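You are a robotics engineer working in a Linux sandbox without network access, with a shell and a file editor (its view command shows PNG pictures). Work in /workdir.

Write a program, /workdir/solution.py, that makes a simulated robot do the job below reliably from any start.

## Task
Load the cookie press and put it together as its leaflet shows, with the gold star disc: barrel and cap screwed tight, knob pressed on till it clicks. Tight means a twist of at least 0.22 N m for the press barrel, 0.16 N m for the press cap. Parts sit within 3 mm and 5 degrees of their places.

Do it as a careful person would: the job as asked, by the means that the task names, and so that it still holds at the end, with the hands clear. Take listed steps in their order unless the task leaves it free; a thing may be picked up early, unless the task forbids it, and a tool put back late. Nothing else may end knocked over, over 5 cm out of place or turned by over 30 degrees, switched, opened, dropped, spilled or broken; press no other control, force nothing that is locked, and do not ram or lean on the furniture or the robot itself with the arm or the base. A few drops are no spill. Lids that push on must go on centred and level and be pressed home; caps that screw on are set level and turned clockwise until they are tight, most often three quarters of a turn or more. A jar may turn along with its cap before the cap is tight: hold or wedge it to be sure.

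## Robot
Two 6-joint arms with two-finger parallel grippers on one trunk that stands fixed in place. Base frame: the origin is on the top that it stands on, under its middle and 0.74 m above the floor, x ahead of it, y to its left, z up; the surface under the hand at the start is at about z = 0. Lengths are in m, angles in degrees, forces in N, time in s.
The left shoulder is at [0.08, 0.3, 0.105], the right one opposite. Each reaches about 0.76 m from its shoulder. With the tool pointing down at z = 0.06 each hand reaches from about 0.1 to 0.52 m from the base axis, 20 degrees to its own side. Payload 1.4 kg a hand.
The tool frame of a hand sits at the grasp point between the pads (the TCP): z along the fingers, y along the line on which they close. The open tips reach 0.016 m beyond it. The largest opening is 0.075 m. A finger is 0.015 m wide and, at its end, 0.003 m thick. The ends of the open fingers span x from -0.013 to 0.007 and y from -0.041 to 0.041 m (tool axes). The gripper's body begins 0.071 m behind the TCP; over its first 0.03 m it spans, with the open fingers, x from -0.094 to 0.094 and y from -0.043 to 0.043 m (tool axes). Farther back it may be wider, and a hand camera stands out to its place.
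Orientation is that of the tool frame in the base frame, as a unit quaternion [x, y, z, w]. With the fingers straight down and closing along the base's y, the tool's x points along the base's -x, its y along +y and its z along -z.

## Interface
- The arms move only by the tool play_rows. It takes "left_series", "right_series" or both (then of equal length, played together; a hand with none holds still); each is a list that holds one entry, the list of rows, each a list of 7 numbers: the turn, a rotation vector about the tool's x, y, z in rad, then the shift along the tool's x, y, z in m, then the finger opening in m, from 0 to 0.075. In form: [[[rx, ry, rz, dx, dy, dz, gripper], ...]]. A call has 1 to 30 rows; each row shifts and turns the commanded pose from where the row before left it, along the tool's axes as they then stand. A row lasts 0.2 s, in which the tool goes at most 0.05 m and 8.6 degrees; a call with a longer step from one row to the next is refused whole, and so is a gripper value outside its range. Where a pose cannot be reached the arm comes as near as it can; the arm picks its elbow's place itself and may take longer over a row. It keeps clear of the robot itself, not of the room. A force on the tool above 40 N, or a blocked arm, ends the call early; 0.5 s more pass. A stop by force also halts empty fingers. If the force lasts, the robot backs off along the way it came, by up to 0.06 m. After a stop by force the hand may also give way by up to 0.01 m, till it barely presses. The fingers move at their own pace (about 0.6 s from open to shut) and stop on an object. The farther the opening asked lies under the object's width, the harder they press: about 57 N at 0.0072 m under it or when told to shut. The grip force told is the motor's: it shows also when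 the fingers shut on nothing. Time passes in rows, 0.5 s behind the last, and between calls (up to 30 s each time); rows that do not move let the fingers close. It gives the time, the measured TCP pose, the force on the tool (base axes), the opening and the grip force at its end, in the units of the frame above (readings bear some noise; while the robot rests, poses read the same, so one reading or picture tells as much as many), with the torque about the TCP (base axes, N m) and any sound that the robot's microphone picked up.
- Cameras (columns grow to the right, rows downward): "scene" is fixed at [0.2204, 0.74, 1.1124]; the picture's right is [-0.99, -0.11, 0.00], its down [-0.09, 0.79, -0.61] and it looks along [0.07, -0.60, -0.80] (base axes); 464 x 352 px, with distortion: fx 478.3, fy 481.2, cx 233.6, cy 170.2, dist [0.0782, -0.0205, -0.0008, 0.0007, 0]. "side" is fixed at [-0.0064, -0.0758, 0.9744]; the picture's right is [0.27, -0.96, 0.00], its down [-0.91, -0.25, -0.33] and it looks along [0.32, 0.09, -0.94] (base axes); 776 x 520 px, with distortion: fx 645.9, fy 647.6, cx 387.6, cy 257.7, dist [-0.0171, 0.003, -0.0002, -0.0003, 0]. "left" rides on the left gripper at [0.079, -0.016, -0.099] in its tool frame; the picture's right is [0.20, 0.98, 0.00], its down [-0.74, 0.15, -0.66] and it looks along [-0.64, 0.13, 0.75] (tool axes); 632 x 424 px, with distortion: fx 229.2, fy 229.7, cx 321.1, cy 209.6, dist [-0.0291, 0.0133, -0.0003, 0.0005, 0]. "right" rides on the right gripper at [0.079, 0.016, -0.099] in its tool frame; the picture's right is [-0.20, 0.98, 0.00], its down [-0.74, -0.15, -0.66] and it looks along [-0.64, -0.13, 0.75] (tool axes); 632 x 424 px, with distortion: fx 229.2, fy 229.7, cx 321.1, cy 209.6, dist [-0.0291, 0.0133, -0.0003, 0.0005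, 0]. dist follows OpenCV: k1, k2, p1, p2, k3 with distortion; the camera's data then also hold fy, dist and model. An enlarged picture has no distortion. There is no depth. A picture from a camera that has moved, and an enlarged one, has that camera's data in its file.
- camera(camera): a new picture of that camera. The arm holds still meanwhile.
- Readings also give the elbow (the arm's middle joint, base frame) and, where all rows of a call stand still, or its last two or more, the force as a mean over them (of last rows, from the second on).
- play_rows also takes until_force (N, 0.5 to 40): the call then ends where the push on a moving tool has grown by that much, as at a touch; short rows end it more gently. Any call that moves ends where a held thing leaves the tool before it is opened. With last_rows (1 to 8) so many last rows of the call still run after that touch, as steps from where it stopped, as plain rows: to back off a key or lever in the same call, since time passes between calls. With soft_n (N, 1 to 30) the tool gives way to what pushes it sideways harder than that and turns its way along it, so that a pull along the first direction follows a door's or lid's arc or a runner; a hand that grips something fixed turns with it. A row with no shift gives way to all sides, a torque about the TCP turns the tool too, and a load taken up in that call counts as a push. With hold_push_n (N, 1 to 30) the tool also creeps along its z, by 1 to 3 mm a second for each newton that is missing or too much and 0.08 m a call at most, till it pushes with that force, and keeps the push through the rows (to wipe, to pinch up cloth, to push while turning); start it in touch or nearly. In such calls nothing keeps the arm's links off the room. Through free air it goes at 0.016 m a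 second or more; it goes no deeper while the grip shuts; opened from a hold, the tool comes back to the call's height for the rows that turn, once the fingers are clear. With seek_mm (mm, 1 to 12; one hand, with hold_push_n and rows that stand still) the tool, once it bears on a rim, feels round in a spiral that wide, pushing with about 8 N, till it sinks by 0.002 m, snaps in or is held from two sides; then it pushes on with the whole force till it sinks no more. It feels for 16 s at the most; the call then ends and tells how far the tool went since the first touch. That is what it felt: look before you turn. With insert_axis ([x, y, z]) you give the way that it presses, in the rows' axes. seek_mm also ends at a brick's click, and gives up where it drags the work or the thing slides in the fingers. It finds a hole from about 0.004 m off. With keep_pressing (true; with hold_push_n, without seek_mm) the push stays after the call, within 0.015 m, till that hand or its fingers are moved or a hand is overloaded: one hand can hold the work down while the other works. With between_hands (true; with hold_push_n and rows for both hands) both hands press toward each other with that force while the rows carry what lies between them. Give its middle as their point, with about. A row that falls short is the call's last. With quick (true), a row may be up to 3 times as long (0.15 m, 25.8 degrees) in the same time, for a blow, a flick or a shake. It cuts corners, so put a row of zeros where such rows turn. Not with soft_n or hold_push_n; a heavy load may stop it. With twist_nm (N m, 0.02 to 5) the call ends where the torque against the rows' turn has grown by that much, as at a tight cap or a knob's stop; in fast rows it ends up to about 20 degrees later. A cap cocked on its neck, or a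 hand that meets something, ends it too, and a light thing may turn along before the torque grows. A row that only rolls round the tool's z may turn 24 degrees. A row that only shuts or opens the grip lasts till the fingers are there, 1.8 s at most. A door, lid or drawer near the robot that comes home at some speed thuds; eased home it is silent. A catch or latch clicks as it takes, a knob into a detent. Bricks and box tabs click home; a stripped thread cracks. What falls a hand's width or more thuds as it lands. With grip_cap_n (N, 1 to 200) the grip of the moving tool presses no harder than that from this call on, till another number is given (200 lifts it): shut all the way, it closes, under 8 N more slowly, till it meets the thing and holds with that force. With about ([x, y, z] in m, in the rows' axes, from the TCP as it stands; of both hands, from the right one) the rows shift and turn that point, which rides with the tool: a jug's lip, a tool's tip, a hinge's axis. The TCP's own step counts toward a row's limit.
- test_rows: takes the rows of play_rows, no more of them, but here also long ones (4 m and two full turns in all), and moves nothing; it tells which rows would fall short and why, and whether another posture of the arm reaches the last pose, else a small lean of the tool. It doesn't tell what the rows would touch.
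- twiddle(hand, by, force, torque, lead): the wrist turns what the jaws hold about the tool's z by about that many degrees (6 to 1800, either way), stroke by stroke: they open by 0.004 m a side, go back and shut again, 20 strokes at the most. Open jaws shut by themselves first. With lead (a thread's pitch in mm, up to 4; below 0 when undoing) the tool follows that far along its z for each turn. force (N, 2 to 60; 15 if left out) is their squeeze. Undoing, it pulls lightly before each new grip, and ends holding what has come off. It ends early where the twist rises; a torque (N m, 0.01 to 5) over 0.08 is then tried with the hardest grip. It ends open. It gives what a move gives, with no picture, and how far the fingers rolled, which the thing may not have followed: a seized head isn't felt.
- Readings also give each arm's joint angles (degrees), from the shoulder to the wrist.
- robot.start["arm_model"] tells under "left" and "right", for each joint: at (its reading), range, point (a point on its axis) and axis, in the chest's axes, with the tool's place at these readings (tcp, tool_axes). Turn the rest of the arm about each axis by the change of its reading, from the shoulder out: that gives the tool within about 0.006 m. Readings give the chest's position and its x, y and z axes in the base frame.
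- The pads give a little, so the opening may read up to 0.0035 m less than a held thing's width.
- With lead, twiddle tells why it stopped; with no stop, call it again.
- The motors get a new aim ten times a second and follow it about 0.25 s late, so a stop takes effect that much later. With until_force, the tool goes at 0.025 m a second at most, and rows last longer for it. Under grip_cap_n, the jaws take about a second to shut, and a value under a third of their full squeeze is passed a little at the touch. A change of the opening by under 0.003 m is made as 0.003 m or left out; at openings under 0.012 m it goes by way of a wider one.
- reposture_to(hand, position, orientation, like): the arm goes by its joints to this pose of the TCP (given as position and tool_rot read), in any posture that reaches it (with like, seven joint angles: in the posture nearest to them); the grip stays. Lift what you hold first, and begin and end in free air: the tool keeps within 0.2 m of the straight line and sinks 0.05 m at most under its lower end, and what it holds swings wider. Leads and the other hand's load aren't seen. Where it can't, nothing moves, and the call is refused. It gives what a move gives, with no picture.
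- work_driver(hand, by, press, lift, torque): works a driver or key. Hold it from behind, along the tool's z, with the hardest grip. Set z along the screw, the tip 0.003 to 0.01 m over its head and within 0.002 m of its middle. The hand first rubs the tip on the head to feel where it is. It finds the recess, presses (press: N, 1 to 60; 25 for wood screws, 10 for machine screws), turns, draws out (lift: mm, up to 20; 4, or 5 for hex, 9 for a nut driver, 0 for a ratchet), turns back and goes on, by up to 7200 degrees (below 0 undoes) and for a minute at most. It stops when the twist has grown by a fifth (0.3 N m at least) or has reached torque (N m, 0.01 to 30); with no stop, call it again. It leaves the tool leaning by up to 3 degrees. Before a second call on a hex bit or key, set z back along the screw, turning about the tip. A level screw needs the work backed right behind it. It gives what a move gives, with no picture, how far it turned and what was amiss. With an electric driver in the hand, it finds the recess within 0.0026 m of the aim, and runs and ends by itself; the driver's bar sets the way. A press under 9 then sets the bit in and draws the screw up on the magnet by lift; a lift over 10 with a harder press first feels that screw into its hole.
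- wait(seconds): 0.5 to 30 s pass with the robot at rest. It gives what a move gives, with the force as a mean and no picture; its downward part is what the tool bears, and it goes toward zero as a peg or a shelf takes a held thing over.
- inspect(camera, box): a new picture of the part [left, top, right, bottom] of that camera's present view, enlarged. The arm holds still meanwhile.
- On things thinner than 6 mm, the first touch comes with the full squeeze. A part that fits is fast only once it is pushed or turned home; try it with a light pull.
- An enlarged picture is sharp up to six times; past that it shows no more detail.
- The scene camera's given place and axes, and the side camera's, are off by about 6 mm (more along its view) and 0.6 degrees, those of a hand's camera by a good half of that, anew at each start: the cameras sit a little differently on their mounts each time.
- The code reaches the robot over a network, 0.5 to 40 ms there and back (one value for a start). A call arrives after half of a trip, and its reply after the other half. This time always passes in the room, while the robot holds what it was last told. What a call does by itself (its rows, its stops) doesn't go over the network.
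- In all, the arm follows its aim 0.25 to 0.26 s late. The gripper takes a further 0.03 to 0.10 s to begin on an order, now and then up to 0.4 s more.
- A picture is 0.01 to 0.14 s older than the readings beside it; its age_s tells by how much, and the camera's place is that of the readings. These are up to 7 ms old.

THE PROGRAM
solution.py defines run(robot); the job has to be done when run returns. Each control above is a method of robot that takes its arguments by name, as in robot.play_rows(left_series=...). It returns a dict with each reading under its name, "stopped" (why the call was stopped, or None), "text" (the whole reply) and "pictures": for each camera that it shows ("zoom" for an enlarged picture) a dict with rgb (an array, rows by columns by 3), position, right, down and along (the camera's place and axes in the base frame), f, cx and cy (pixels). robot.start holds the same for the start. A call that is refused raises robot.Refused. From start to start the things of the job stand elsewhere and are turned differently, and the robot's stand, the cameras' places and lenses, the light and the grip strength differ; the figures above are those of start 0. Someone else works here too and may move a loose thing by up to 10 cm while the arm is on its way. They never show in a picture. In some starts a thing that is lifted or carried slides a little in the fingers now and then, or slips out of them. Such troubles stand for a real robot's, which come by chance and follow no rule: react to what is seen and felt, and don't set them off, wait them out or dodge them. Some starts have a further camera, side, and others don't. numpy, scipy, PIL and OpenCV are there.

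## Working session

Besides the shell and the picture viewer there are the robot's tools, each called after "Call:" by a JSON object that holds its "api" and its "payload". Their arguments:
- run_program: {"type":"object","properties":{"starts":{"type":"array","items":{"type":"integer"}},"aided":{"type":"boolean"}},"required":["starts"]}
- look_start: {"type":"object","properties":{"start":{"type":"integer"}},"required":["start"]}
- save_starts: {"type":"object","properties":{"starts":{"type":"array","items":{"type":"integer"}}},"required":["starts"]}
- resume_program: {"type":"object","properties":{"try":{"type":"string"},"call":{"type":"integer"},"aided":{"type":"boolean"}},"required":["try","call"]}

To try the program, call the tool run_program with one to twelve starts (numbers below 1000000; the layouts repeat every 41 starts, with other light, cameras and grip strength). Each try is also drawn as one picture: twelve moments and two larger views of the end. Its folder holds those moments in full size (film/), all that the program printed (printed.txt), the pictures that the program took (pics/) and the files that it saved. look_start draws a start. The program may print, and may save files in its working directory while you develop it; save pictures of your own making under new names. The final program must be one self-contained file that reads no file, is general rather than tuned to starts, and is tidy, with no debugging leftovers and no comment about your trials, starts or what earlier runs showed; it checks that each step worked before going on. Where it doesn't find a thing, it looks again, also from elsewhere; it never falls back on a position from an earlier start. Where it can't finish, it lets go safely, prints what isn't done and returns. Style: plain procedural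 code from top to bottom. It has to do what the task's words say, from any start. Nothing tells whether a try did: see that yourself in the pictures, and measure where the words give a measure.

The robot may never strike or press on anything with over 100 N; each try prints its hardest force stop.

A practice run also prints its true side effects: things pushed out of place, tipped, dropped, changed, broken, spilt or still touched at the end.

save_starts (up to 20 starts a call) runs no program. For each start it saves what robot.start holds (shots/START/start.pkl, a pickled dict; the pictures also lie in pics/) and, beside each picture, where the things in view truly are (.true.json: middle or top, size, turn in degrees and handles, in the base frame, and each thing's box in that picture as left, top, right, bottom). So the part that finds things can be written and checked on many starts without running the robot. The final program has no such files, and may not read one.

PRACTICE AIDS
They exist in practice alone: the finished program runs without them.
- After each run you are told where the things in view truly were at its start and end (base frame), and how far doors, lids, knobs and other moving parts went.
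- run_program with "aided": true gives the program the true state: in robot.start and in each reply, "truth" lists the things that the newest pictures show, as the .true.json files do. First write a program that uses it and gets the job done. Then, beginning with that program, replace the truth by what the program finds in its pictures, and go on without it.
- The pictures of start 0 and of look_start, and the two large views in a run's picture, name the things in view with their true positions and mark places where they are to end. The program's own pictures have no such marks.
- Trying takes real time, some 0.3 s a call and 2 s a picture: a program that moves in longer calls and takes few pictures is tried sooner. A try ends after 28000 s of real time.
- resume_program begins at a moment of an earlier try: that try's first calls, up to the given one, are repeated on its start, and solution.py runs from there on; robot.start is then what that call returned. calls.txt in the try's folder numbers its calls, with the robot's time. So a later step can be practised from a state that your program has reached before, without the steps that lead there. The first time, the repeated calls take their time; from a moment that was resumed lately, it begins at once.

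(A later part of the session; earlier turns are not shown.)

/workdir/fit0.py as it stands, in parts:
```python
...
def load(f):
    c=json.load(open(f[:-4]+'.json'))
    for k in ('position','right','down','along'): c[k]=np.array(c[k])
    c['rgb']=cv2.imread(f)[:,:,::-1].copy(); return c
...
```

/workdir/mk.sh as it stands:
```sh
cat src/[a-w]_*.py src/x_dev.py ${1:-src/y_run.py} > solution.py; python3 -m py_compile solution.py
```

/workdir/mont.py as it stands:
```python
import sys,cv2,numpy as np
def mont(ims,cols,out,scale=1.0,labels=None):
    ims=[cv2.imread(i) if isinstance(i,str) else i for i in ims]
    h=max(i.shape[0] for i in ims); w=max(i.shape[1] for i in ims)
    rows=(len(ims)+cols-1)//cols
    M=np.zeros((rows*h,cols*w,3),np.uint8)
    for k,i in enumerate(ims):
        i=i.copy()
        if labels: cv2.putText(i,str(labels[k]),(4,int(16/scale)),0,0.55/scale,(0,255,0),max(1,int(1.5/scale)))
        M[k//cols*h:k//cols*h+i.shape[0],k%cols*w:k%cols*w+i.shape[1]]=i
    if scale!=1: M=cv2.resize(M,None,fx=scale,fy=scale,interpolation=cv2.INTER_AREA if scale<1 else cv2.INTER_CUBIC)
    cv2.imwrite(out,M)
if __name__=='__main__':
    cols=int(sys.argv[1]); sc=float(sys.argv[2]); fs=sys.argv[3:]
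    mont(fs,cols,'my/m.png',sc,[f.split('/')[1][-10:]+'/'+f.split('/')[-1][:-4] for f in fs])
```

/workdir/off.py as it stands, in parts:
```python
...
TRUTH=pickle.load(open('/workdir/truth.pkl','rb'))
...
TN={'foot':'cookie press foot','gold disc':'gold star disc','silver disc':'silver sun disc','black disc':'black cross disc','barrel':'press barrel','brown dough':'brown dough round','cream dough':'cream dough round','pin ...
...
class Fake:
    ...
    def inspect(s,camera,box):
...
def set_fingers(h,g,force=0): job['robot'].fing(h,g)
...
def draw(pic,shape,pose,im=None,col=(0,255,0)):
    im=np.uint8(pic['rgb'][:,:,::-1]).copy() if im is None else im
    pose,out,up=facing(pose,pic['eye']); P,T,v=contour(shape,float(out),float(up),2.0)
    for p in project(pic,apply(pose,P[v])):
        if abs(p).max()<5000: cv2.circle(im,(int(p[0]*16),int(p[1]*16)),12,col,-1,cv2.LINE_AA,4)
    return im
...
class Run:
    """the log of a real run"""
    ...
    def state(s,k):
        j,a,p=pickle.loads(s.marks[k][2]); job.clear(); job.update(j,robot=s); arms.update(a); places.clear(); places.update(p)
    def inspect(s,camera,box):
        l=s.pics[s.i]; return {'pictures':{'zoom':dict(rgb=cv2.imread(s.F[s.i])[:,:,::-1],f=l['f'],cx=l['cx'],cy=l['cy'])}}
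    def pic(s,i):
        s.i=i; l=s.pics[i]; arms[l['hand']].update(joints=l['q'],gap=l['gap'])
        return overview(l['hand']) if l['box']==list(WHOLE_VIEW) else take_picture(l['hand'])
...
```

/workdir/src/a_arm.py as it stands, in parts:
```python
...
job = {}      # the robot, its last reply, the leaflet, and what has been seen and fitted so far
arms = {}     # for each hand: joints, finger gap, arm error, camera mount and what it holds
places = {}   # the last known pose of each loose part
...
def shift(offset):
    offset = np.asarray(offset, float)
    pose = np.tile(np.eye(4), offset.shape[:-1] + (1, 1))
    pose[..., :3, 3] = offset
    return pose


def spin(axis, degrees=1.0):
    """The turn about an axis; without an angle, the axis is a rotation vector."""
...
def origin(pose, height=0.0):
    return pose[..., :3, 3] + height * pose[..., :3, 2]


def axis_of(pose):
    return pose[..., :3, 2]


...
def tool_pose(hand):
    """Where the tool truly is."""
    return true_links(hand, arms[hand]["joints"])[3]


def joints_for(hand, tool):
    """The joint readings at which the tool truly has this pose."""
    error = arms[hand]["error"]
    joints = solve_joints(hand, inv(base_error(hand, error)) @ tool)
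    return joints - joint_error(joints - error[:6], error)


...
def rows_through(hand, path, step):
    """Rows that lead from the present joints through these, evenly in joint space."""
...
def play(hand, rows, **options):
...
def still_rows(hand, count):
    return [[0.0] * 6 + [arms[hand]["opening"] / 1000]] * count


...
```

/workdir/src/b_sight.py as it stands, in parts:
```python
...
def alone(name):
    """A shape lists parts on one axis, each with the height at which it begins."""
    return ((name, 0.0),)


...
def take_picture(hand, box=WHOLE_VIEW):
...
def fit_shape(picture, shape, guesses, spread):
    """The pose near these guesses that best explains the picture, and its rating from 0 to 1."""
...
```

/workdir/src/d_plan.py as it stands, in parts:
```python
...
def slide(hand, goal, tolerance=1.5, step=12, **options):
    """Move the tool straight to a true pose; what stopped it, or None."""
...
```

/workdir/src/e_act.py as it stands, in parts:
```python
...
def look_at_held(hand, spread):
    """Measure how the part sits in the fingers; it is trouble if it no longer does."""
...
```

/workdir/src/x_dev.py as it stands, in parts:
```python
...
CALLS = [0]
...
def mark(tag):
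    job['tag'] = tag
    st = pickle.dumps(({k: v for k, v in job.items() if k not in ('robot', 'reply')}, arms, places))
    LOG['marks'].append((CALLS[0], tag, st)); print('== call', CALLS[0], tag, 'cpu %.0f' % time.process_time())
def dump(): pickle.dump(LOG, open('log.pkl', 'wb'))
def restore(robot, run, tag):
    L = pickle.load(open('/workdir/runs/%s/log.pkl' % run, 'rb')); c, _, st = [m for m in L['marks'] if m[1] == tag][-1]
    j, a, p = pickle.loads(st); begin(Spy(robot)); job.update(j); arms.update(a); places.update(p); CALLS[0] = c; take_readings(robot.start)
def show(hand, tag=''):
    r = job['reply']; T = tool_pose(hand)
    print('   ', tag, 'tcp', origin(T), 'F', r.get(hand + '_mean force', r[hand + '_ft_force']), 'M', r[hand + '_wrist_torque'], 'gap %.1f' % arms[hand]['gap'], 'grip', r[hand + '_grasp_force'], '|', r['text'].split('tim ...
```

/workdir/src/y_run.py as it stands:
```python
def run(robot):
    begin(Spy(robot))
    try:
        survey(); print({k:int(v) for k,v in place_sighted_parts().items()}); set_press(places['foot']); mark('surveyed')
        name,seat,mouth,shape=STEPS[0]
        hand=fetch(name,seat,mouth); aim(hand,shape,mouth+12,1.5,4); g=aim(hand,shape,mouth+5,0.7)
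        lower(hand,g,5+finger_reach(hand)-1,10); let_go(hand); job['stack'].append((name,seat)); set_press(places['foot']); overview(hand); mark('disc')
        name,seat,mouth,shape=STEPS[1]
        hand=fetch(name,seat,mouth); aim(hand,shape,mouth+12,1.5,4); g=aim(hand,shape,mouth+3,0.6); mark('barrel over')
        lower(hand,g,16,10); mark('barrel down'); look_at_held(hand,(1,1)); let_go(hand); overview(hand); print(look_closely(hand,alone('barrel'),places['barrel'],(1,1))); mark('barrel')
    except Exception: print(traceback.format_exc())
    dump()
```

Call:
{"api": "resume_program", "payload": {"try": "013_start0", "call": 213}}

```text
start 0: the program ran to its end; ended at 216 s after 73 calls; force stops 0; side effects: none; picture: runs/014_start0/film.png
truly, at the start (base frame, m): cookie press foot middle [0.348, -0.004, 0.017], turned -41.0 degrees; gold star disc middle [0.355, 0.18, 0.02], turned -90.0 degrees; brown dough round middle [0.489, 0.265, 0.019], turned -69.0 degrees; cream dough round middle [0.387, 0.241, 0.022], turned -175.0 degrees; pink dough round middle [0.454, -0.054, 0.012], turned -29.0 degrees; press plunger middle [0.492, -0.292, 0.042], turned 124.0 degrees; orange stop collar middle [0.313, -0.225, 0.017], turned -96.0 degrees; press barrel middle [0.426, -0.222, 0.036], turned 176.0 degrees; press cap middle [0.341, -0.157, 0.018], turned 19.0 degrees; plunger knob middle [0.241, -0.082, 0.015], turned 135.0 degrees; dough board middle [0.355, 0.22, 0.009], turned -90.0 degrees; black cross disc middle [0.437, 0.18, 0.02], turned -90.0 degrees; press parts board middle [0.349, -0.182, 0.005], turned -90.0 degrees; silver sun disc middle [0.273, 0.18, 0.02], turned -90.0 degrees; cookie press leaflet middle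 [0.608, -0.014, 0.133], turned -92.0 degrees
truly, at the end (base frame, m): cookie press foot middle [0.348, -0.004, 0.017], turned -41.0 degrees; gold star disc middle [0.348, -0.004, 0.022], turned -84.0 degrees; brown dough round middle [0.489, 0.265, 0.019], turned -69.0 degrees; cream dough round middle [0.387, 0.241, 0.022], turned -175.0 degrees; pink dough round middle [0.454, -0.054, 0.012], turned -29.0 degrees; press plunger middle [0.492, -0.292, 0.042], turned 124.0 degrees; orange stop collar middle [0.313, -0.225, 0.017], turned -96.0 degrees; press barrel middle [0.311, 0.043, 0.026], turned -106.0 degrees; press cap middle [0.341, -0.157, 0.018], turned 19.0 degrees; plunger knob middle [0.241, -0.082, 0.015], turned 135.0 degrees; press parts board middle [0.349, -0.182, 0.005], turned -90.0 degrees; cookie press leaflet middle [0.608, -0.014, 0.133], turned -92.0 degrees; black cross disc middle [0.437, 0.18, 0.02], turned -90.0 degrees; silver sun disc middle [0.273, 0.18, 0.02], turned -90.0 degrees; dough board middle [0.355, 0.22, 0.009], turned -90.0 degrees
  plan barrel ('right', array([ 19.,  -4., 139.,   1.,  17.,  12.]), array([ 24.,  24.,  97.,  54., -46.,  92.]), 45) 7.1
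  see barrel 0.36 [ -7.65 -15.42 -12.61] 25.3
  plan barrel ('right', array([ 22.,  -2., 138.,  -0.,  15.,  16.]), array([ 24.,  24.,  97.,  54., -46.,  92.]), 45) 7.0
  see barrel 0.72 [ 1.64 -1.13  3.47] 1.0
  see barrel 0.7 [ 0.5   0.93 -3.24] 2.0
  held barrel 0.75 [-52.59  -1.77  56.73] [ 0.71  0.01 -0.7 ] was [-51.77   0.15  58.37] gap 47.0
-60 0.20807243400634523 [348.13  -6.31   0.18]
== call 258 seen cpu 4
  held barrel 0.76 [-52.75  -1.68  57.92] [ 0.71  0.01 -0.7 ] was [-52.59  -1.77  56.73] gap 47.0
     tcp [350.78  -9.32 122.86] F [-1.3, 0.4, -0.9] M [-0.05, -0.01, 0.02] gap 47.0 grip 22.7 | 
  held barrel 0.77 [-52.7   -1.75  58.09] [ 0.71  0.01 -0.7 ] was [-52.75  -1.68  57.92] gap 47.0
     tcp [350.54  -9.75 115.46] F [-1.8, -0.5, -0.8] M [-0.04, -0.01, -0.04] gap 47.0 grip 22.8 | 
== call 273 barrel over cpu 5
  lower 2.7 2.7 [1.33 0.72] [-0.4, -0.4, -0.9] None
  lower 5.3 4.1 [ 1.06 -0.11] [2.8, 1.2, 1.6] None
  lower 8.0 4.5 [-0.95  0.79] [3.2, -0.5, 1.2] None
  lower 10.7 4.8 [-0.45  0.1 ] [-1.5, 0.6, 2.3] None
== call 277 barrel down cpu 5
  held barrel 0.75 [-52.84  -1.85  57.91] [ 0.71  0.01 -0.7 ] was [-52.7   -1.75  58.09] gap 47.0
[347.89  -5.55  32.48]
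(array([[  0.53,   0.85,   0.03, 347.99],
       [ -0.85,   0.53,   0.01,  -9.07],
       [ -0.01,  -0.03,   1.  ,  32.3 ],
       [  0.  ,   0.  ,   0.  ,   1.  ]]), np.float64(0.3082505571073608))
== call 286 barrel cpu 6
```

```bash
cd /workdir && d=runs/014_start0/pics; ls $d/*zoom.png | tail -9; python3 mont.py 3 0.66 $(ls $d/*zoom.png | tail -8) runs/014_start0/film/11*; python3 - <<'E'
import pickle,numpy as np
L=pickle.load(open('/workdir/runs/014_start0/log.pkl','rb'))
for c,k,kw,r in L['plays'][-14:]:
    rows=np.array(kw['right_series'][0]); print(c,len(rows),(rows[:,3:6].sum(0)*1000).round(1),rows[-1,6],r['right_position'],r['right_finger_gap'],r['right_ft_force'],r['text'].split('time')[0][:100])
E
```

```text
runs/014_start0/pics/276_zoom.png
runs/014_start0/pics/283_zoom.png
runs/014_start0/pics/289_zoom.png
runs/014_start0/pics/290_zoom.png
runs/014_start0/pics/300_zoom.png
runs/014_start0/pics/305_zoom.png
runs/014_start0/pics/310_zoom.png
runs/014_start0/pics/317_zoom.png
runs/014_start0/pics/318_zoom.png
268 1 [-0.7 -0.2  0. ] 0.0 [0.3488, -0.0068, 0.1236] 0.047 [-1.3, 0.4, -0.9] 
270 1 [-5.6 -0.7  4.8] 0.0 [0.3485, -0.0078, 0.1173] 0.047 [-5.6, -0.5, -1.6] 
271 1 [-0.4  0.2  1.1] 0.0 [0.3474, -0.0067, 0.1159] 0.047 [-5.8, -2.1, -2.6] 
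272 1 [-0.4  0.9 -0.9] 0.0 [0.3485, -0.0072, 0.1162] 0.047 [-1.8, -0.5, -0.8] 
274 1 [-1.9 -0.1  1.8] 0.0 [0.3499, -0.0065, 0.1135] 0.047 [-0.4, -0.4, -0.9] 
275 2 [-1.9 -1.7  1.6] 0.0 [0.3496, -0.0073, 0.1121] 0.047 [2.8, 1.2, 1.6] 
276 2 [-2.4 -1.1  3. ] 0.0 [0.3476, -0.0064, 0.1118] 0.047 [3.2, -0.5, 1.2] 
277 3 [-5.3  0.2  3.5] 0.0 [0.3481, -0.0071, 0.1115] 0.047 [-1.5, 0.6, 2.3] 
279 1 [0. 0. 0.] 0.05 [0.3476, -0.0072, 0.107] 0.05 [0.4, -0.8, 0.6] 
280 2 [0. 0. 0.] 0.05 [0.3476, -0.0072, 0.107] 0.05 [-0.7, -0.3, 0.6] 
281 1 [0. 0. 0.] 0.065 [0.3477, -0.0069, 0.1068] 0.0648 [-2.2, -1.0, 0.4] 
282 2 [0. 0. 0.] 0.065 [0.3478, -0.007, 0.1068] 0.0648 [0.0, 0.5, 0.2] 
283 5 [  0.7   0.2 -45. ] 0.065 [0.3582, -0.0359, 0.1338] 0.0648 [4.2, -0.3, -0.6] 
284 1 [ 1.5  0.5 -4.1] 0.065 [0.3599, -0.038, 0.1367] 0.0648 [-0.3, 0.6, -1.1] 
```

View /workdir/my/m.png

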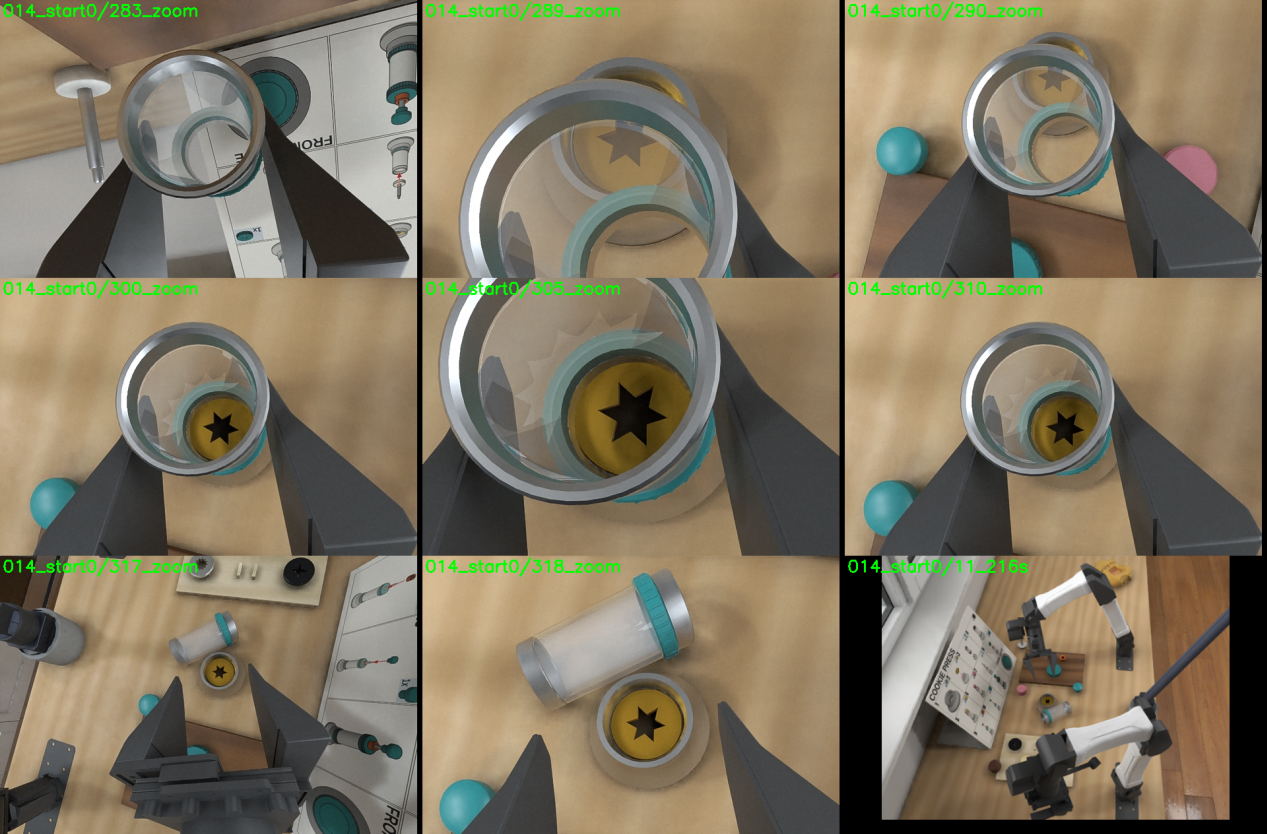

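```bash
cd /workdir && cat >> src/x_dev.py <<'E'
def peek(point, half=22, cam='scene'):
    p = job['robot'].r.start['pictures'].get(cam) if 'pictures' in job['robot'].r.start else None
    c = dict(scene=([220.4, 740, 1112.4], [-0.99, -0.11, 0], [-0.09, 0.79, -0.61], [0.07, -0.6, -0.8], 479, 233.6, 170.2), side=([-6.4, -75.8, 974.4], [.27, -.96, 0], [-.91, -.25, -.33], [.32, .09, -.94], 646, 387.6, 257.7))[cam]
    d = np.array(point) - c[0]; z = d @ c[3]; u, v = c[5] + c[4] * (d @ c[1]) / z, c[6] + c[4] * (d @ c[2]) / z
    CALLS[0] += 1; z = job['robot'].r.inspect(camera=cam, box=[int(u - 1.4 * half), int(v - half), int(u + 1.4 * half), int(v + half)])['pictures']['zoom']
    cv2.imwrite('peek%04d.png' % CALLS[0], z['rgb'][:, :, ::-1])
E
cat > e6.py <<'E'
def run(robot):
    restore(robot,'014_start0','barrel down'); hand='right'; P=origin(places['foot'],70)
    try:
        peek(P,28)
        for g in (50,65):
            set_fingers(hand,g,25); show(hand); peek(P,28); take_picture(hand,(200,40,440,260))
        for k in range(3):
            slide(hand,tool_pose(hand)@shift(-15*Z),4); show(hand); peek(P,28); take_picture(hand,(200,40,440,260))
    except Exception: print(traceback.format_exc())
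    dump()
E
sh mk.sh e6.py
```

```text
(no output)
```

Call:
{"api": "resume_program", "payload": {"try": "014_start0", "call": 277}}

```text
start 0: the program ran to its end; ended at 218 s after 19 calls; force stops 0; side effects: none; picture: runs/015_start0/film.png
truly, at the start (base frame, m): cookie press foot middle [0.348, -0.004, 0.017], turned -41.0 degrees; gold star disc middle [0.355, 0.18, 0.02], turned -90.0 degrees; brown dough round middle [0.489, 0.265, 0.019], turned -69.0 degrees; cream dough round middle [0.387, 0.241, 0.022], turned -175.0 degrees; pink dough round middle [0.454, -0.054, 0.012], turned -29.0 degrees; press plunger middle [0.492, -0.292, 0.042], turned 124.0 degrees; orange stop collar middle [0.313, -0.225, 0.017], turned -96.0 degrees; press barrel middle [0.426, -0.222, 0.036], turned 176.0 degrees; press cap middle [0.341, -0.157, 0.018], turned 19.0 degrees; plunger knob middle [0.241, -0.082, 0.015], turned 135.0 degrees; dough board middle [0.355, 0.22, 0.009], turned -90.0 degrees; black cross disc middle [0.437, 0.18, 0.02], turned -90.0 degrees; press parts board middle [0.349, -0.182, 0.005], turned -90.0 degrees; silver sun disc middle [0.273, 0.18, 0.02], turned -90.0 degrees; cookie press leaflet middle [0.608, -0.014, 0.133], turned -92.0 degrees
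truly, at the end (base frame, m): cookie press foot middle [0.348, -0.004, 0.017], turned -41.0 degrees; gold star disc middle [0.348, -0.004, 0.022], turned -84.0 degrees; brown dough round middle [0.489, 0.265, 0.019], turned -69.0 degrees; cream dough round middle [0.387, 0.241, 0.022], turned -175.0 degrees; pink dough round middle [0.454, -0.054, 0.012], turned -29.0 degrees; press plunger middle [0.492, -0.292, 0.042], turned 124.0 degrees; orange stop collar middle [0.313, -0.225, 0.017], turned -96.0 degrees; press barrel middle [0.299, 0.033, 0.045], turned 97.0 degrees; press cap middle [0.341, -0.157, 0.018], turned 19.0 degrees; plunger knob middle [0.241, -0.082, 0.015], turned 135.0 degrees; press parts board middle [0.349, -0.182, 0.005], turned -90.0 degrees; cookie press leaflet middle [0.608, -0.014, 0.133], turned -92.0 degrees; black cross disc middle [0.437, 0.18, 0.02], turned -90.0 degrees; silver sun disc middle [0.273, 0.18, 0.02], turned -90.0 degrees; dough board middle [0.355, 0.22, 0.009], turned -90.0 degrees
     tcp [349.91  -9.95 105.85] F [-0.48, -0.06, 0.54] M [0.0, 0.02, 0.0] gap 50.0 grip 0.1 | 
     tcp [350.22  -9.75 105.65] F [0.42, 0.21, 0.84] M [0.0, -0.01, -0.03] gap 64.8 grip 0.0 | 
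     tcp [353.93 -20.28 116.15] F [1.3, 0.9, -1.8] M [0.08, 0.03, -0.04] gap 64.8 grip 0.0 | 
     tcp [358.76 -30.3  125.99] F [-0.8, 0.2, -0.6] M [0.02, -0.02, -0.02] gap 64.8 grip 0.1 | 
     tcp [360.8  -40.85 135.47] F [0.1, 0.5, -2.1] M [0.03, 0.02, -0.07] gap 64.8 grip 0.0 |
```

```bash
cd /workdir && d=runs/015_start0; python3 mont.py 3 0.8 $d/peek*.png
```

```text
(no output)
```

View /workdir/my/m.png

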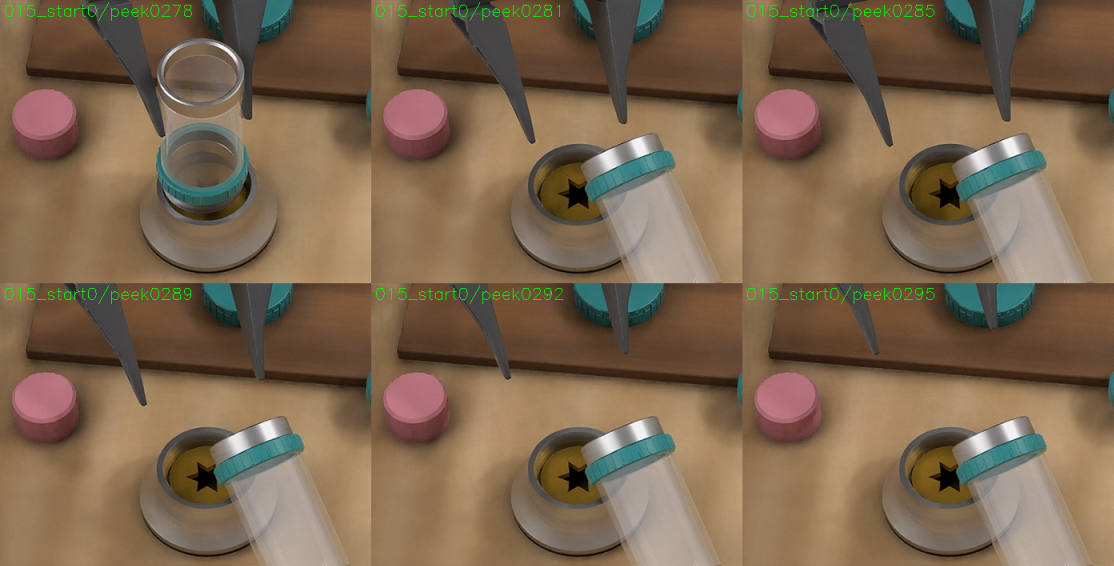

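```bash
cd /workdir && cat > e6.py <<'E'
def run(robot):
    restore(robot,'014_start0','barrel down'); hand='right'; P=origin(places['foot'],60)
    try:
        show(hand)
        down=(inv(tool_pose(hand))[:3,:3]@-Z).tolist()
        play(hand,still_rows(hand,5),hold_push_n=10,seek_mm=8,insert_axis=down); show(hand); peek(P,24)
        held=look_at_held(hand,(1,1)); print(origin(held),axis_of(held)); mark('sought')
        for k in range(2):
            held=tool_pose(hand)@arms[hand]['held'][1]
            path=joints_for(hand,shift(origin(held))@spin(Z,-np.arange(5,31,5.))@shift(-origin(held))@tool_pose(hand)); print(path[-1])
            down=(inv(tool_pose(hand))[:3,:3]@-Z).tolist()
            play(hand,rows_through(hand,path,10),hold_push_n=10,insert_axis=down,twist_nm=0.3); show(hand); peek(P,24)
            held=look_at_held(hand,(1,1)); print(origin(held),axis_of(held))
    except Exception: print(traceback.format_exc())
    dump()
E
sh mk.sh e6.py
```

```text
(no output)
```

Call:
{"api": "resume_program", "payload": {"try": "014_start0", "call": 277}}

```text
start 0: the program ran to its end; ended at 230 s after 9 calls; force stops 0; side effects: press barrel is still touched; picture: runs/016_start0/film.png
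truly, at the start (base frame, m): cookie press foot middle [0.348, -0.004, 0.017], turned -41.0 degrees; gold star disc middle [0.355, 0.18, 0.02], turned -90.0 degrees; brown dough round middle [0.489, 0.265, 0.019], turned -69.0 degrees; cream dough round middle [0.387, 0.241, 0.022], turned -175.0 degrees; pink dough round middle [0.454, -0.054, 0.012], turned -29.0 degrees; press plunger middle [0.492, -0.292, 0.042], turned 124.0 degrees; orange stop collar middle [0.313, -0.225, 0.017], turned -96.0 degrees; press barrel middle [0.426, -0.222, 0.036], turned 176.0 degrees; press cap middle [0.341, -0.157, 0.018], turned 19.0 degrees; plunger knob middle [0.241, -0.082, 0.015], turned 135.0 degrees; dough board middle [0.355, 0.22, 0.009], turned -90.0 degrees; black cross disc middle [0.437, 0.18, 0.02], turned -90.0 degrees; press parts board middle [0.349, -0.182, 0.005], turned -90.0 degrees; silver sun disc middle [0.273, 0.18, 0.02], turned -90.0 degrees; cookie press leaflet middle [0.608, -0.014, 0.133], turned -92.0 degrees
truly, at the end (base frame, m): cookie press foot middle [0.348, -0.004, 0.017], turned -41.0 degrees; gold star disc middle [0.348, -0.004, 0.022], turned -84.0 degrees; brown dough round middle [0.489, 0.265, 0.019], turned -69.0 degrees; cream dough round middle [0.387, 0.241, 0.022], turned -175.0 degrees; pink dough round middle [0.454, -0.054, 0.012], turned -29.0 degrees; press plunger middle [0.492, -0.292, 0.042], turned 124.0 degrees; orange stop collar middle [0.313, -0.225, 0.017], turned -96.0 degrees; press barrel middle [0.356, -0.012, 0.088], turned -30.0 degrees; press cap middle [0.341, -0.157, 0.018], turned 19.0 degrees; plunger knob middle [0.241, -0.082, 0.015], turned 135.0 degrees; press parts board middle [0.349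, -0.182, 0.005], turned -90.0 degrees; silver sun disc middle [0.273, 0.18, 0.02], turned -90.0 degrees; black cross disc middle [0.437, 0.18, 0.02], turned -90.0 degrees; cookie press leaflet middle [0.608, -0.014, 0.133], turned -92.0 degrees; dough board middle [0.355, 0.22, 0.009], turned -90.0 degrees
     tcp [350.28  -9.56 110.76] F [-1.3, -0.1, 2.2] M [-0.18, -0.06, -0.07] gap 47.0 grip 22.5 | 
     tcp [357.2  -13.92 106.92] F [-2.04, -0.43, 8.18] M [-0.13, 0.19, 0.02] gap 47.0 grip 22.5 | 
  held barrel 0.44 [-51.21  -1.91  58.39] [ 0.74  0.02 -0.68] was [-52.7   -1.75  58.09] gap 47.0
[350.65   3.31  31.45] [ 0.04 -0.13  0.99]
== call 280 sought cpu 1
[ 25.72   4.7  134.61   0.75 -43.5  135.32]
  [281] None | 
     tcp [355.92 -18.21 107.08] F [-0.1, 0.4, 9.0] M [-0.1, 0.18, 0.04] gap 47.0 grip 22.0 | 
  held barrel 0.49 [-51.4   -5.89  58.36] [ 0.74  0.06 -0.67] was [-51.21  -1.91  58.39] gap 47.0
[358.59   1.18  31.58] [-0.06 -0.15  0.99]
[ 35.4   -4.17 147.86 -18.3  -19.44 155.21]
  [284] None | 
     tcp [355.82 -18.2  107.08] F [-0.3, -0.3, 9.9] M [0.04, 0.21, 0.09] gap 47.0 grip 22.1 | 
  held barrel 0.49 [-50.93  -5.6   59.02] [ 0.73  0.06 -0.68] was [-51.4   -5.89  58.36] gap 47.0
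[358.86   2.05  31.66] [-0.06 -0.15  0.99]
```

```bash
cd /workdir && d=$(ls -d runs/* | tail -1); python3 mont.py 3 0.8 $d/peek*.png
```

```text
(no output)
```

View /workdir/my/m.png

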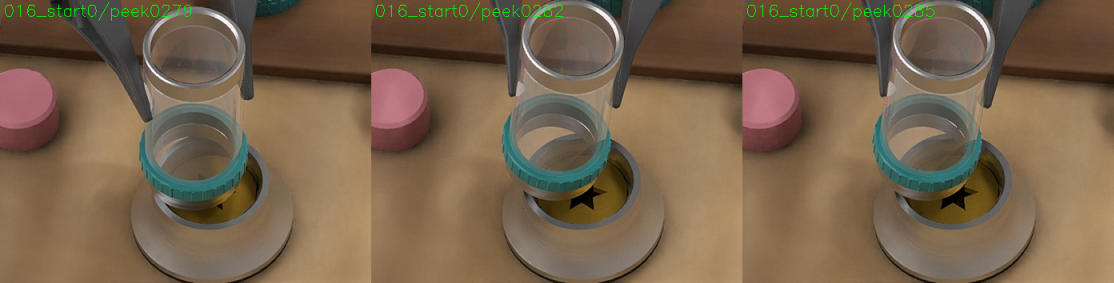

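```bash
cd /workdir && python3 - <<'E'
import pickle
L=pickle.load(open('/workdir/runs/016_start0/log.pkl','rb'))
for c,k,kw,r in L['plays']: print(c,repr(r['text'][:90]),'...',repr(r['text'][-420:]),[k for k in r if 'left' not in k and 'right' not in k])
E
cat > t12.py <<'E'
exec(open('/workdir/off.py').read())
R=Run('014_start0'); print(len(R.F),len(R.pics),[m[:2] for m in R.marks]); n0=len(R.F)-len(R.pics); R.F=R.F[n0:]
R.state(3); ims=[]
p=R.pic(len(R.pics)-1)
g=shift([311,43,26])@spin(Z,np.arange(0,360,15.))@spin(Y,92)@shift(-52.5*Z)
pose,r=fit_shape(p,alone('barrel'),g,(4,6)); print(r,origin(pose,52.5),axis_of(pose))
big=lambda p,k:dict(p,rgb=cv2.resize(p['rgb'],None,fx=k,fy=k,interpolation=cv2.INTER_CUBIC),focal=p['focal']*k,centre=(p['centre']+.5)*k-.5)
ims.append(draw(big(p,2),alone('barrel'),pose)[60:600,250:900])
R.state(1); p=R.pic(len(R.pics)-5); 
ims.append(draw(big(p,2),alone('barrel'),tool_pose('right')@arms['right']['held'][1])[100:640,300:950])
mont(ims,2,'my/m.png')
E
python3 t12.py
```

```text
278 'time: 227.0\nleft_position: [0.2634, 0.4182, 0.1966]\nleft_tool_rot: [-0.259, 0.962, 0.024, ' ... "_torque: [-0.13, 0.19, 0.02]\nright_finger_gap: 0.047\nright_grasp_force: 22.5\nright_joint angles: [21.0, 29.4, 0.0, 97.2, 53.0, 33.4, 85.0]\nright_elbow: [0.1998, -0.2461, 0.335]\nright joints allow a turn about the tool's z of: [30.0, -210.0]\nthe right tool went since the first touch: [0.0056, -0.0035, -0.0007]\nchest position: [-0.0001, -0.0, 0.105]\nchest axes: [[1.0, 0.0, 0.0001], [0.0, 1.0, 0.0], [-0.0001, 0.0, 1.0]]" ['stopped', 'text', 'time', 'chest position', 'chest axes']
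281 'time: 229.0\nleft_position: [0.2634, 0.4182, 0.1966]\nleft_tool_rot: [-0.259, 0.962, 0.024, ' ... "_joint angles: [22.2, 11.4, 0.0, 125.9, 10.6, 39.6, 117.2]\nright_elbow: [0.1269, -0.2731, 0.3639]\nright hand out of reach, approached as far as the arm can: row 5 (row 5: joint 6 at its end (1 is at the shoulder); short by 0.001 m and 2.0 degrees)\nright joints allow a turn about the tool's z of: [0.0, -240.0]\nchest position: [-0.0001, -0.0, 0.105]\nchest axes: [[1.0, 0.0, 0.0001], [0.0, 1.0, 0.0], [-0.0001, 0.0, 1.0]]" ['stopped', 'text', 'time', 'chest position', 'chest axes']
284 'time: 230.2\nleft_position: [0.2634, 0.4182, 0.1966]\nleft_tool_rot: [-0.259, 0.962, 0.024, ' ... "_joint angles: [22.2, 11.5, 0.0, 125.9, 10.6, 39.6, 117.1]\nright_elbow: [0.1269, -0.2731, 0.3639]\nright hand out of reach, approached as far as the arm can: row 1 (row 1: joint 6 at its end (1 is at the shoulder); short by 0.002 m and 5.0 degrees)\nright joints allow a turn about the tool's z of: [0.0, -240.0]\nchest position: [-0.0001, -0.0, 0.105]\nchest axes: [[1.0, 0.0, 0.0001], [0.0, 1.0, 0.0], [-0.0001, 0.0, 1.0]]" ['stopped', 'text', 'time', 'chest position', 'chest axes']
16 15 [(258, 'seen'), (273, 'barrel over'), (277, 'barrel down'), (286, 'barrel')]
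0.698436194888734 [311.53  40.91  24.44] [-0.82 -0.58 -0.03]
```

View /workdir/my/m.png

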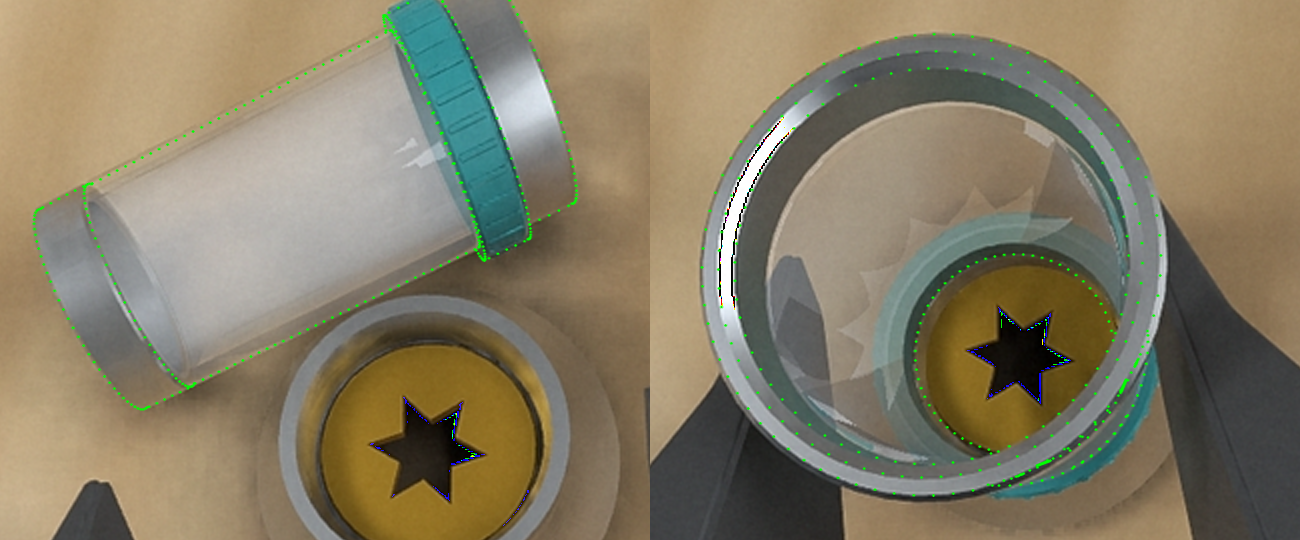

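```bash
cd /workdir && cat > t13.py <<'E'
exec(open('/workdir/off.py').read())
for n in range(31):
    t=TRUTH[n]; f=lambda k:('%4d %4d'%tuple(np.array(t[k]['centre'][:2])*1000) if t.get(k) else '   ?    ?')
    y=lambda k:('%4d'%t[k]['yaw'] if t.get(k) else '   ?')
    known=set(TN.values())|{'dough board','press parts board','cookie press leaflet'}
    print('%2d'%n,'PB',f('press parts board'),y('press parts board'),'cap',f('press cap'),'col',f('orange stop collar'),'| DB',f('dough board'),y('dough board'),'gold',f('gold star disc'),'| foot',f('cookie press foot'),'barrel',f('press barrel'),[(k[-8:],f(k)) for k in t if k not in known and t[k] and abs(t[k]['centre'][1])<.62])
E
python3 t13.py; python3 mont.py 4 0.42 shots/{1,2,4,7,8,12,13,17,21,23,25,28}/pics/000_scene.png 2>&1 | tail -1
```

```text
 0 PB  349 -182  -90 cap  341 -157 col  313 -225 | DB  355  220  -90 gold  355  180 | foot  348   -4 barrel  426 -222 []
 1 PB  354 -282  -87 cap  331 -245 col  395 -274 | DB  355  120  -90 gold  355   80 | foot  310  -78 barrel  221 -490 []
 2 PB  355 -180  -90 cap  384 -142 col  350 -230 | DB  355  220  -90 gold  355  180 | foot  338   23 barrel  451 -303 []
 3 PB  355 -180  -90 cap  350 -145 col  316 -230 | DB  364  212  -86 gold  367  173 | foot  387   31 barrel  459 -190 []
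 4 PB  373 -184  -89 cap  367 -149 col  373 -220 | DB  354  217  -87 gold  356  177 | foot  372   39 barrel  282 -243 []
 5 PB  305 -230  -90 cap  300 -195 col  300 -280 | DB  302  164  -88 gold  303  124 | foot  315  -41 barrel  418 -356 []
 6 PB  355 -230  -90 cap  350 -195 col  350 -280 | DB  355  170  -90 gold  355  130 | foot  393  -17 barrel  159  -56 []
 7 PB  255 -280  -90 cap  250 -245 col  250 -330 | DB  262  114  -92 gold  261   75 | foot  246  -68 barrel  420 -360 []
 8 PB  305 -230  -90 cap  255 -198 col  300 -280 | DB  305  170  -90 gold  305  130 | foot  259  -31 barrel  379 -244 []
 9 PB  305 -230  -90 cap  332 -204 col  300 -280 | DB  324  170  -90 gold  324  130 | foot  283   -7 barrel  169 -229 []
10 PB  355 -280  -90 cap  350 -245 col  358 -314 | DB  359  119  -93 gold  357   79 | foot  327  -54 barrel  169 -303 []
11 PB  305 -230  -90 cap  267 -218 col  354 -262 | DB  305  170  -90 gold  305  130 | foot  278  -62 barrel  284 -349 []
12 PB  355 -280  -90 cap  350 -245 col  403 -330 | DB  355  120  -90 gold  355   80 | foot  349 -110 barrel  495 -289 []
13 PB  341 -182  -88 cap  334 -147 col  324 -229 | DB  340  212  -84 gold  344  172 | foot  375   26 barrel  407  -51 []
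14 PB  331 -284  -94 cap  329 -248 col  319 -319 | DB  305  120  -90 gold  305   80 | foot  255  -96 barrel  522 -477 []
15 PB  355 -180  -90 cap  350 -145 col  350 -230 | DB  355  220  -90 gold  355  180 | foot  325   39 barrel  470 -172 []
16 PB  255 -280  -90 cap  250 -245 col  250 -330 | DB  255  120  -90 gold  255   80 | foot  221  -41 barrel  403 -204 []
17 PB  355 -280  -90 cap  321 -250 col  307 -326 | DB  352  117  -91 gold  351   77 | foot  324  -58 barrel  370 -395 []
18 PB  355 -181  -86 cap  348 -146 col  318 -222 | DB  338  210  -93 gold  336  170 | foot  356   22 barrel  241   51 []
19 PB  305 -330  -90 cap  342 -300 col  300 -380 | DB  320   70  -87 gold  323   30 | foot  258 -111 barrel  425 -209 []
20 PB  342 -281  -89 cap  337 -247 col  328 -314 | DB  361  117  -93 gold  359   77 | foot  310  -94 barrel  427 -183 []
21 PB  332 -186  -91 cap  319 -155 col  341 -227 | DB  355  220  -90 gold  355  180 | foot  337   57 barrel  337  -35 []
22 PB  383 -287  -91 cap  379 -252 col  340 -317 | DB  366  119  -89 gold  367   79 | foot  315  -59 barrel  274 -317 []
23 PB  255 -380  -90 cap  250 -345 col  260 -415 | DB  255   20  -90 gold  255  -20 | foot  265 -173 barrel  164 -453 []
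24 PB  355 -230  -90 cap  350 -195 col  350 -280 | DB  355  170  -90 gold  355  130 | foot  382    4 barrel  463 -205 []
25 PB  355 -280  -90 cap  312 -231 col  309 -313 | DB  355  120  -90 gold  355   80 | foot  394  -61 barrel  417 -344 []
26 PB  355 -180  -90 cap  350 -145 col  350 -230 | DB  355  220  -90 gold  355  180 | foot  322   -5 barrel  415 -230 []
27 PB  305 -230  -90 cap  349 -194 col  300 -280 | DB  293  161  -91 gold  292  121 | foot  342  -50 barrel  215  -97 []
28 PB  355 -330  -90 cap  350 -295 col  319 -380 | DB  355   70  -90 gold  355   30 | foot  377 -156 barrel  307 -472 []
29 PB  355 -280  -90 cap  350 -245 col  350 -330 | DB  343  110  -92 gold  341   70 | foot  324  -60 barrel  183 -169 []
30 PB  305 -180  -90 cap  311 -166 col  300 -230 | DB  305  220  -90 gold  305  180 | foot  283   13 barrel  131  -78 []
```

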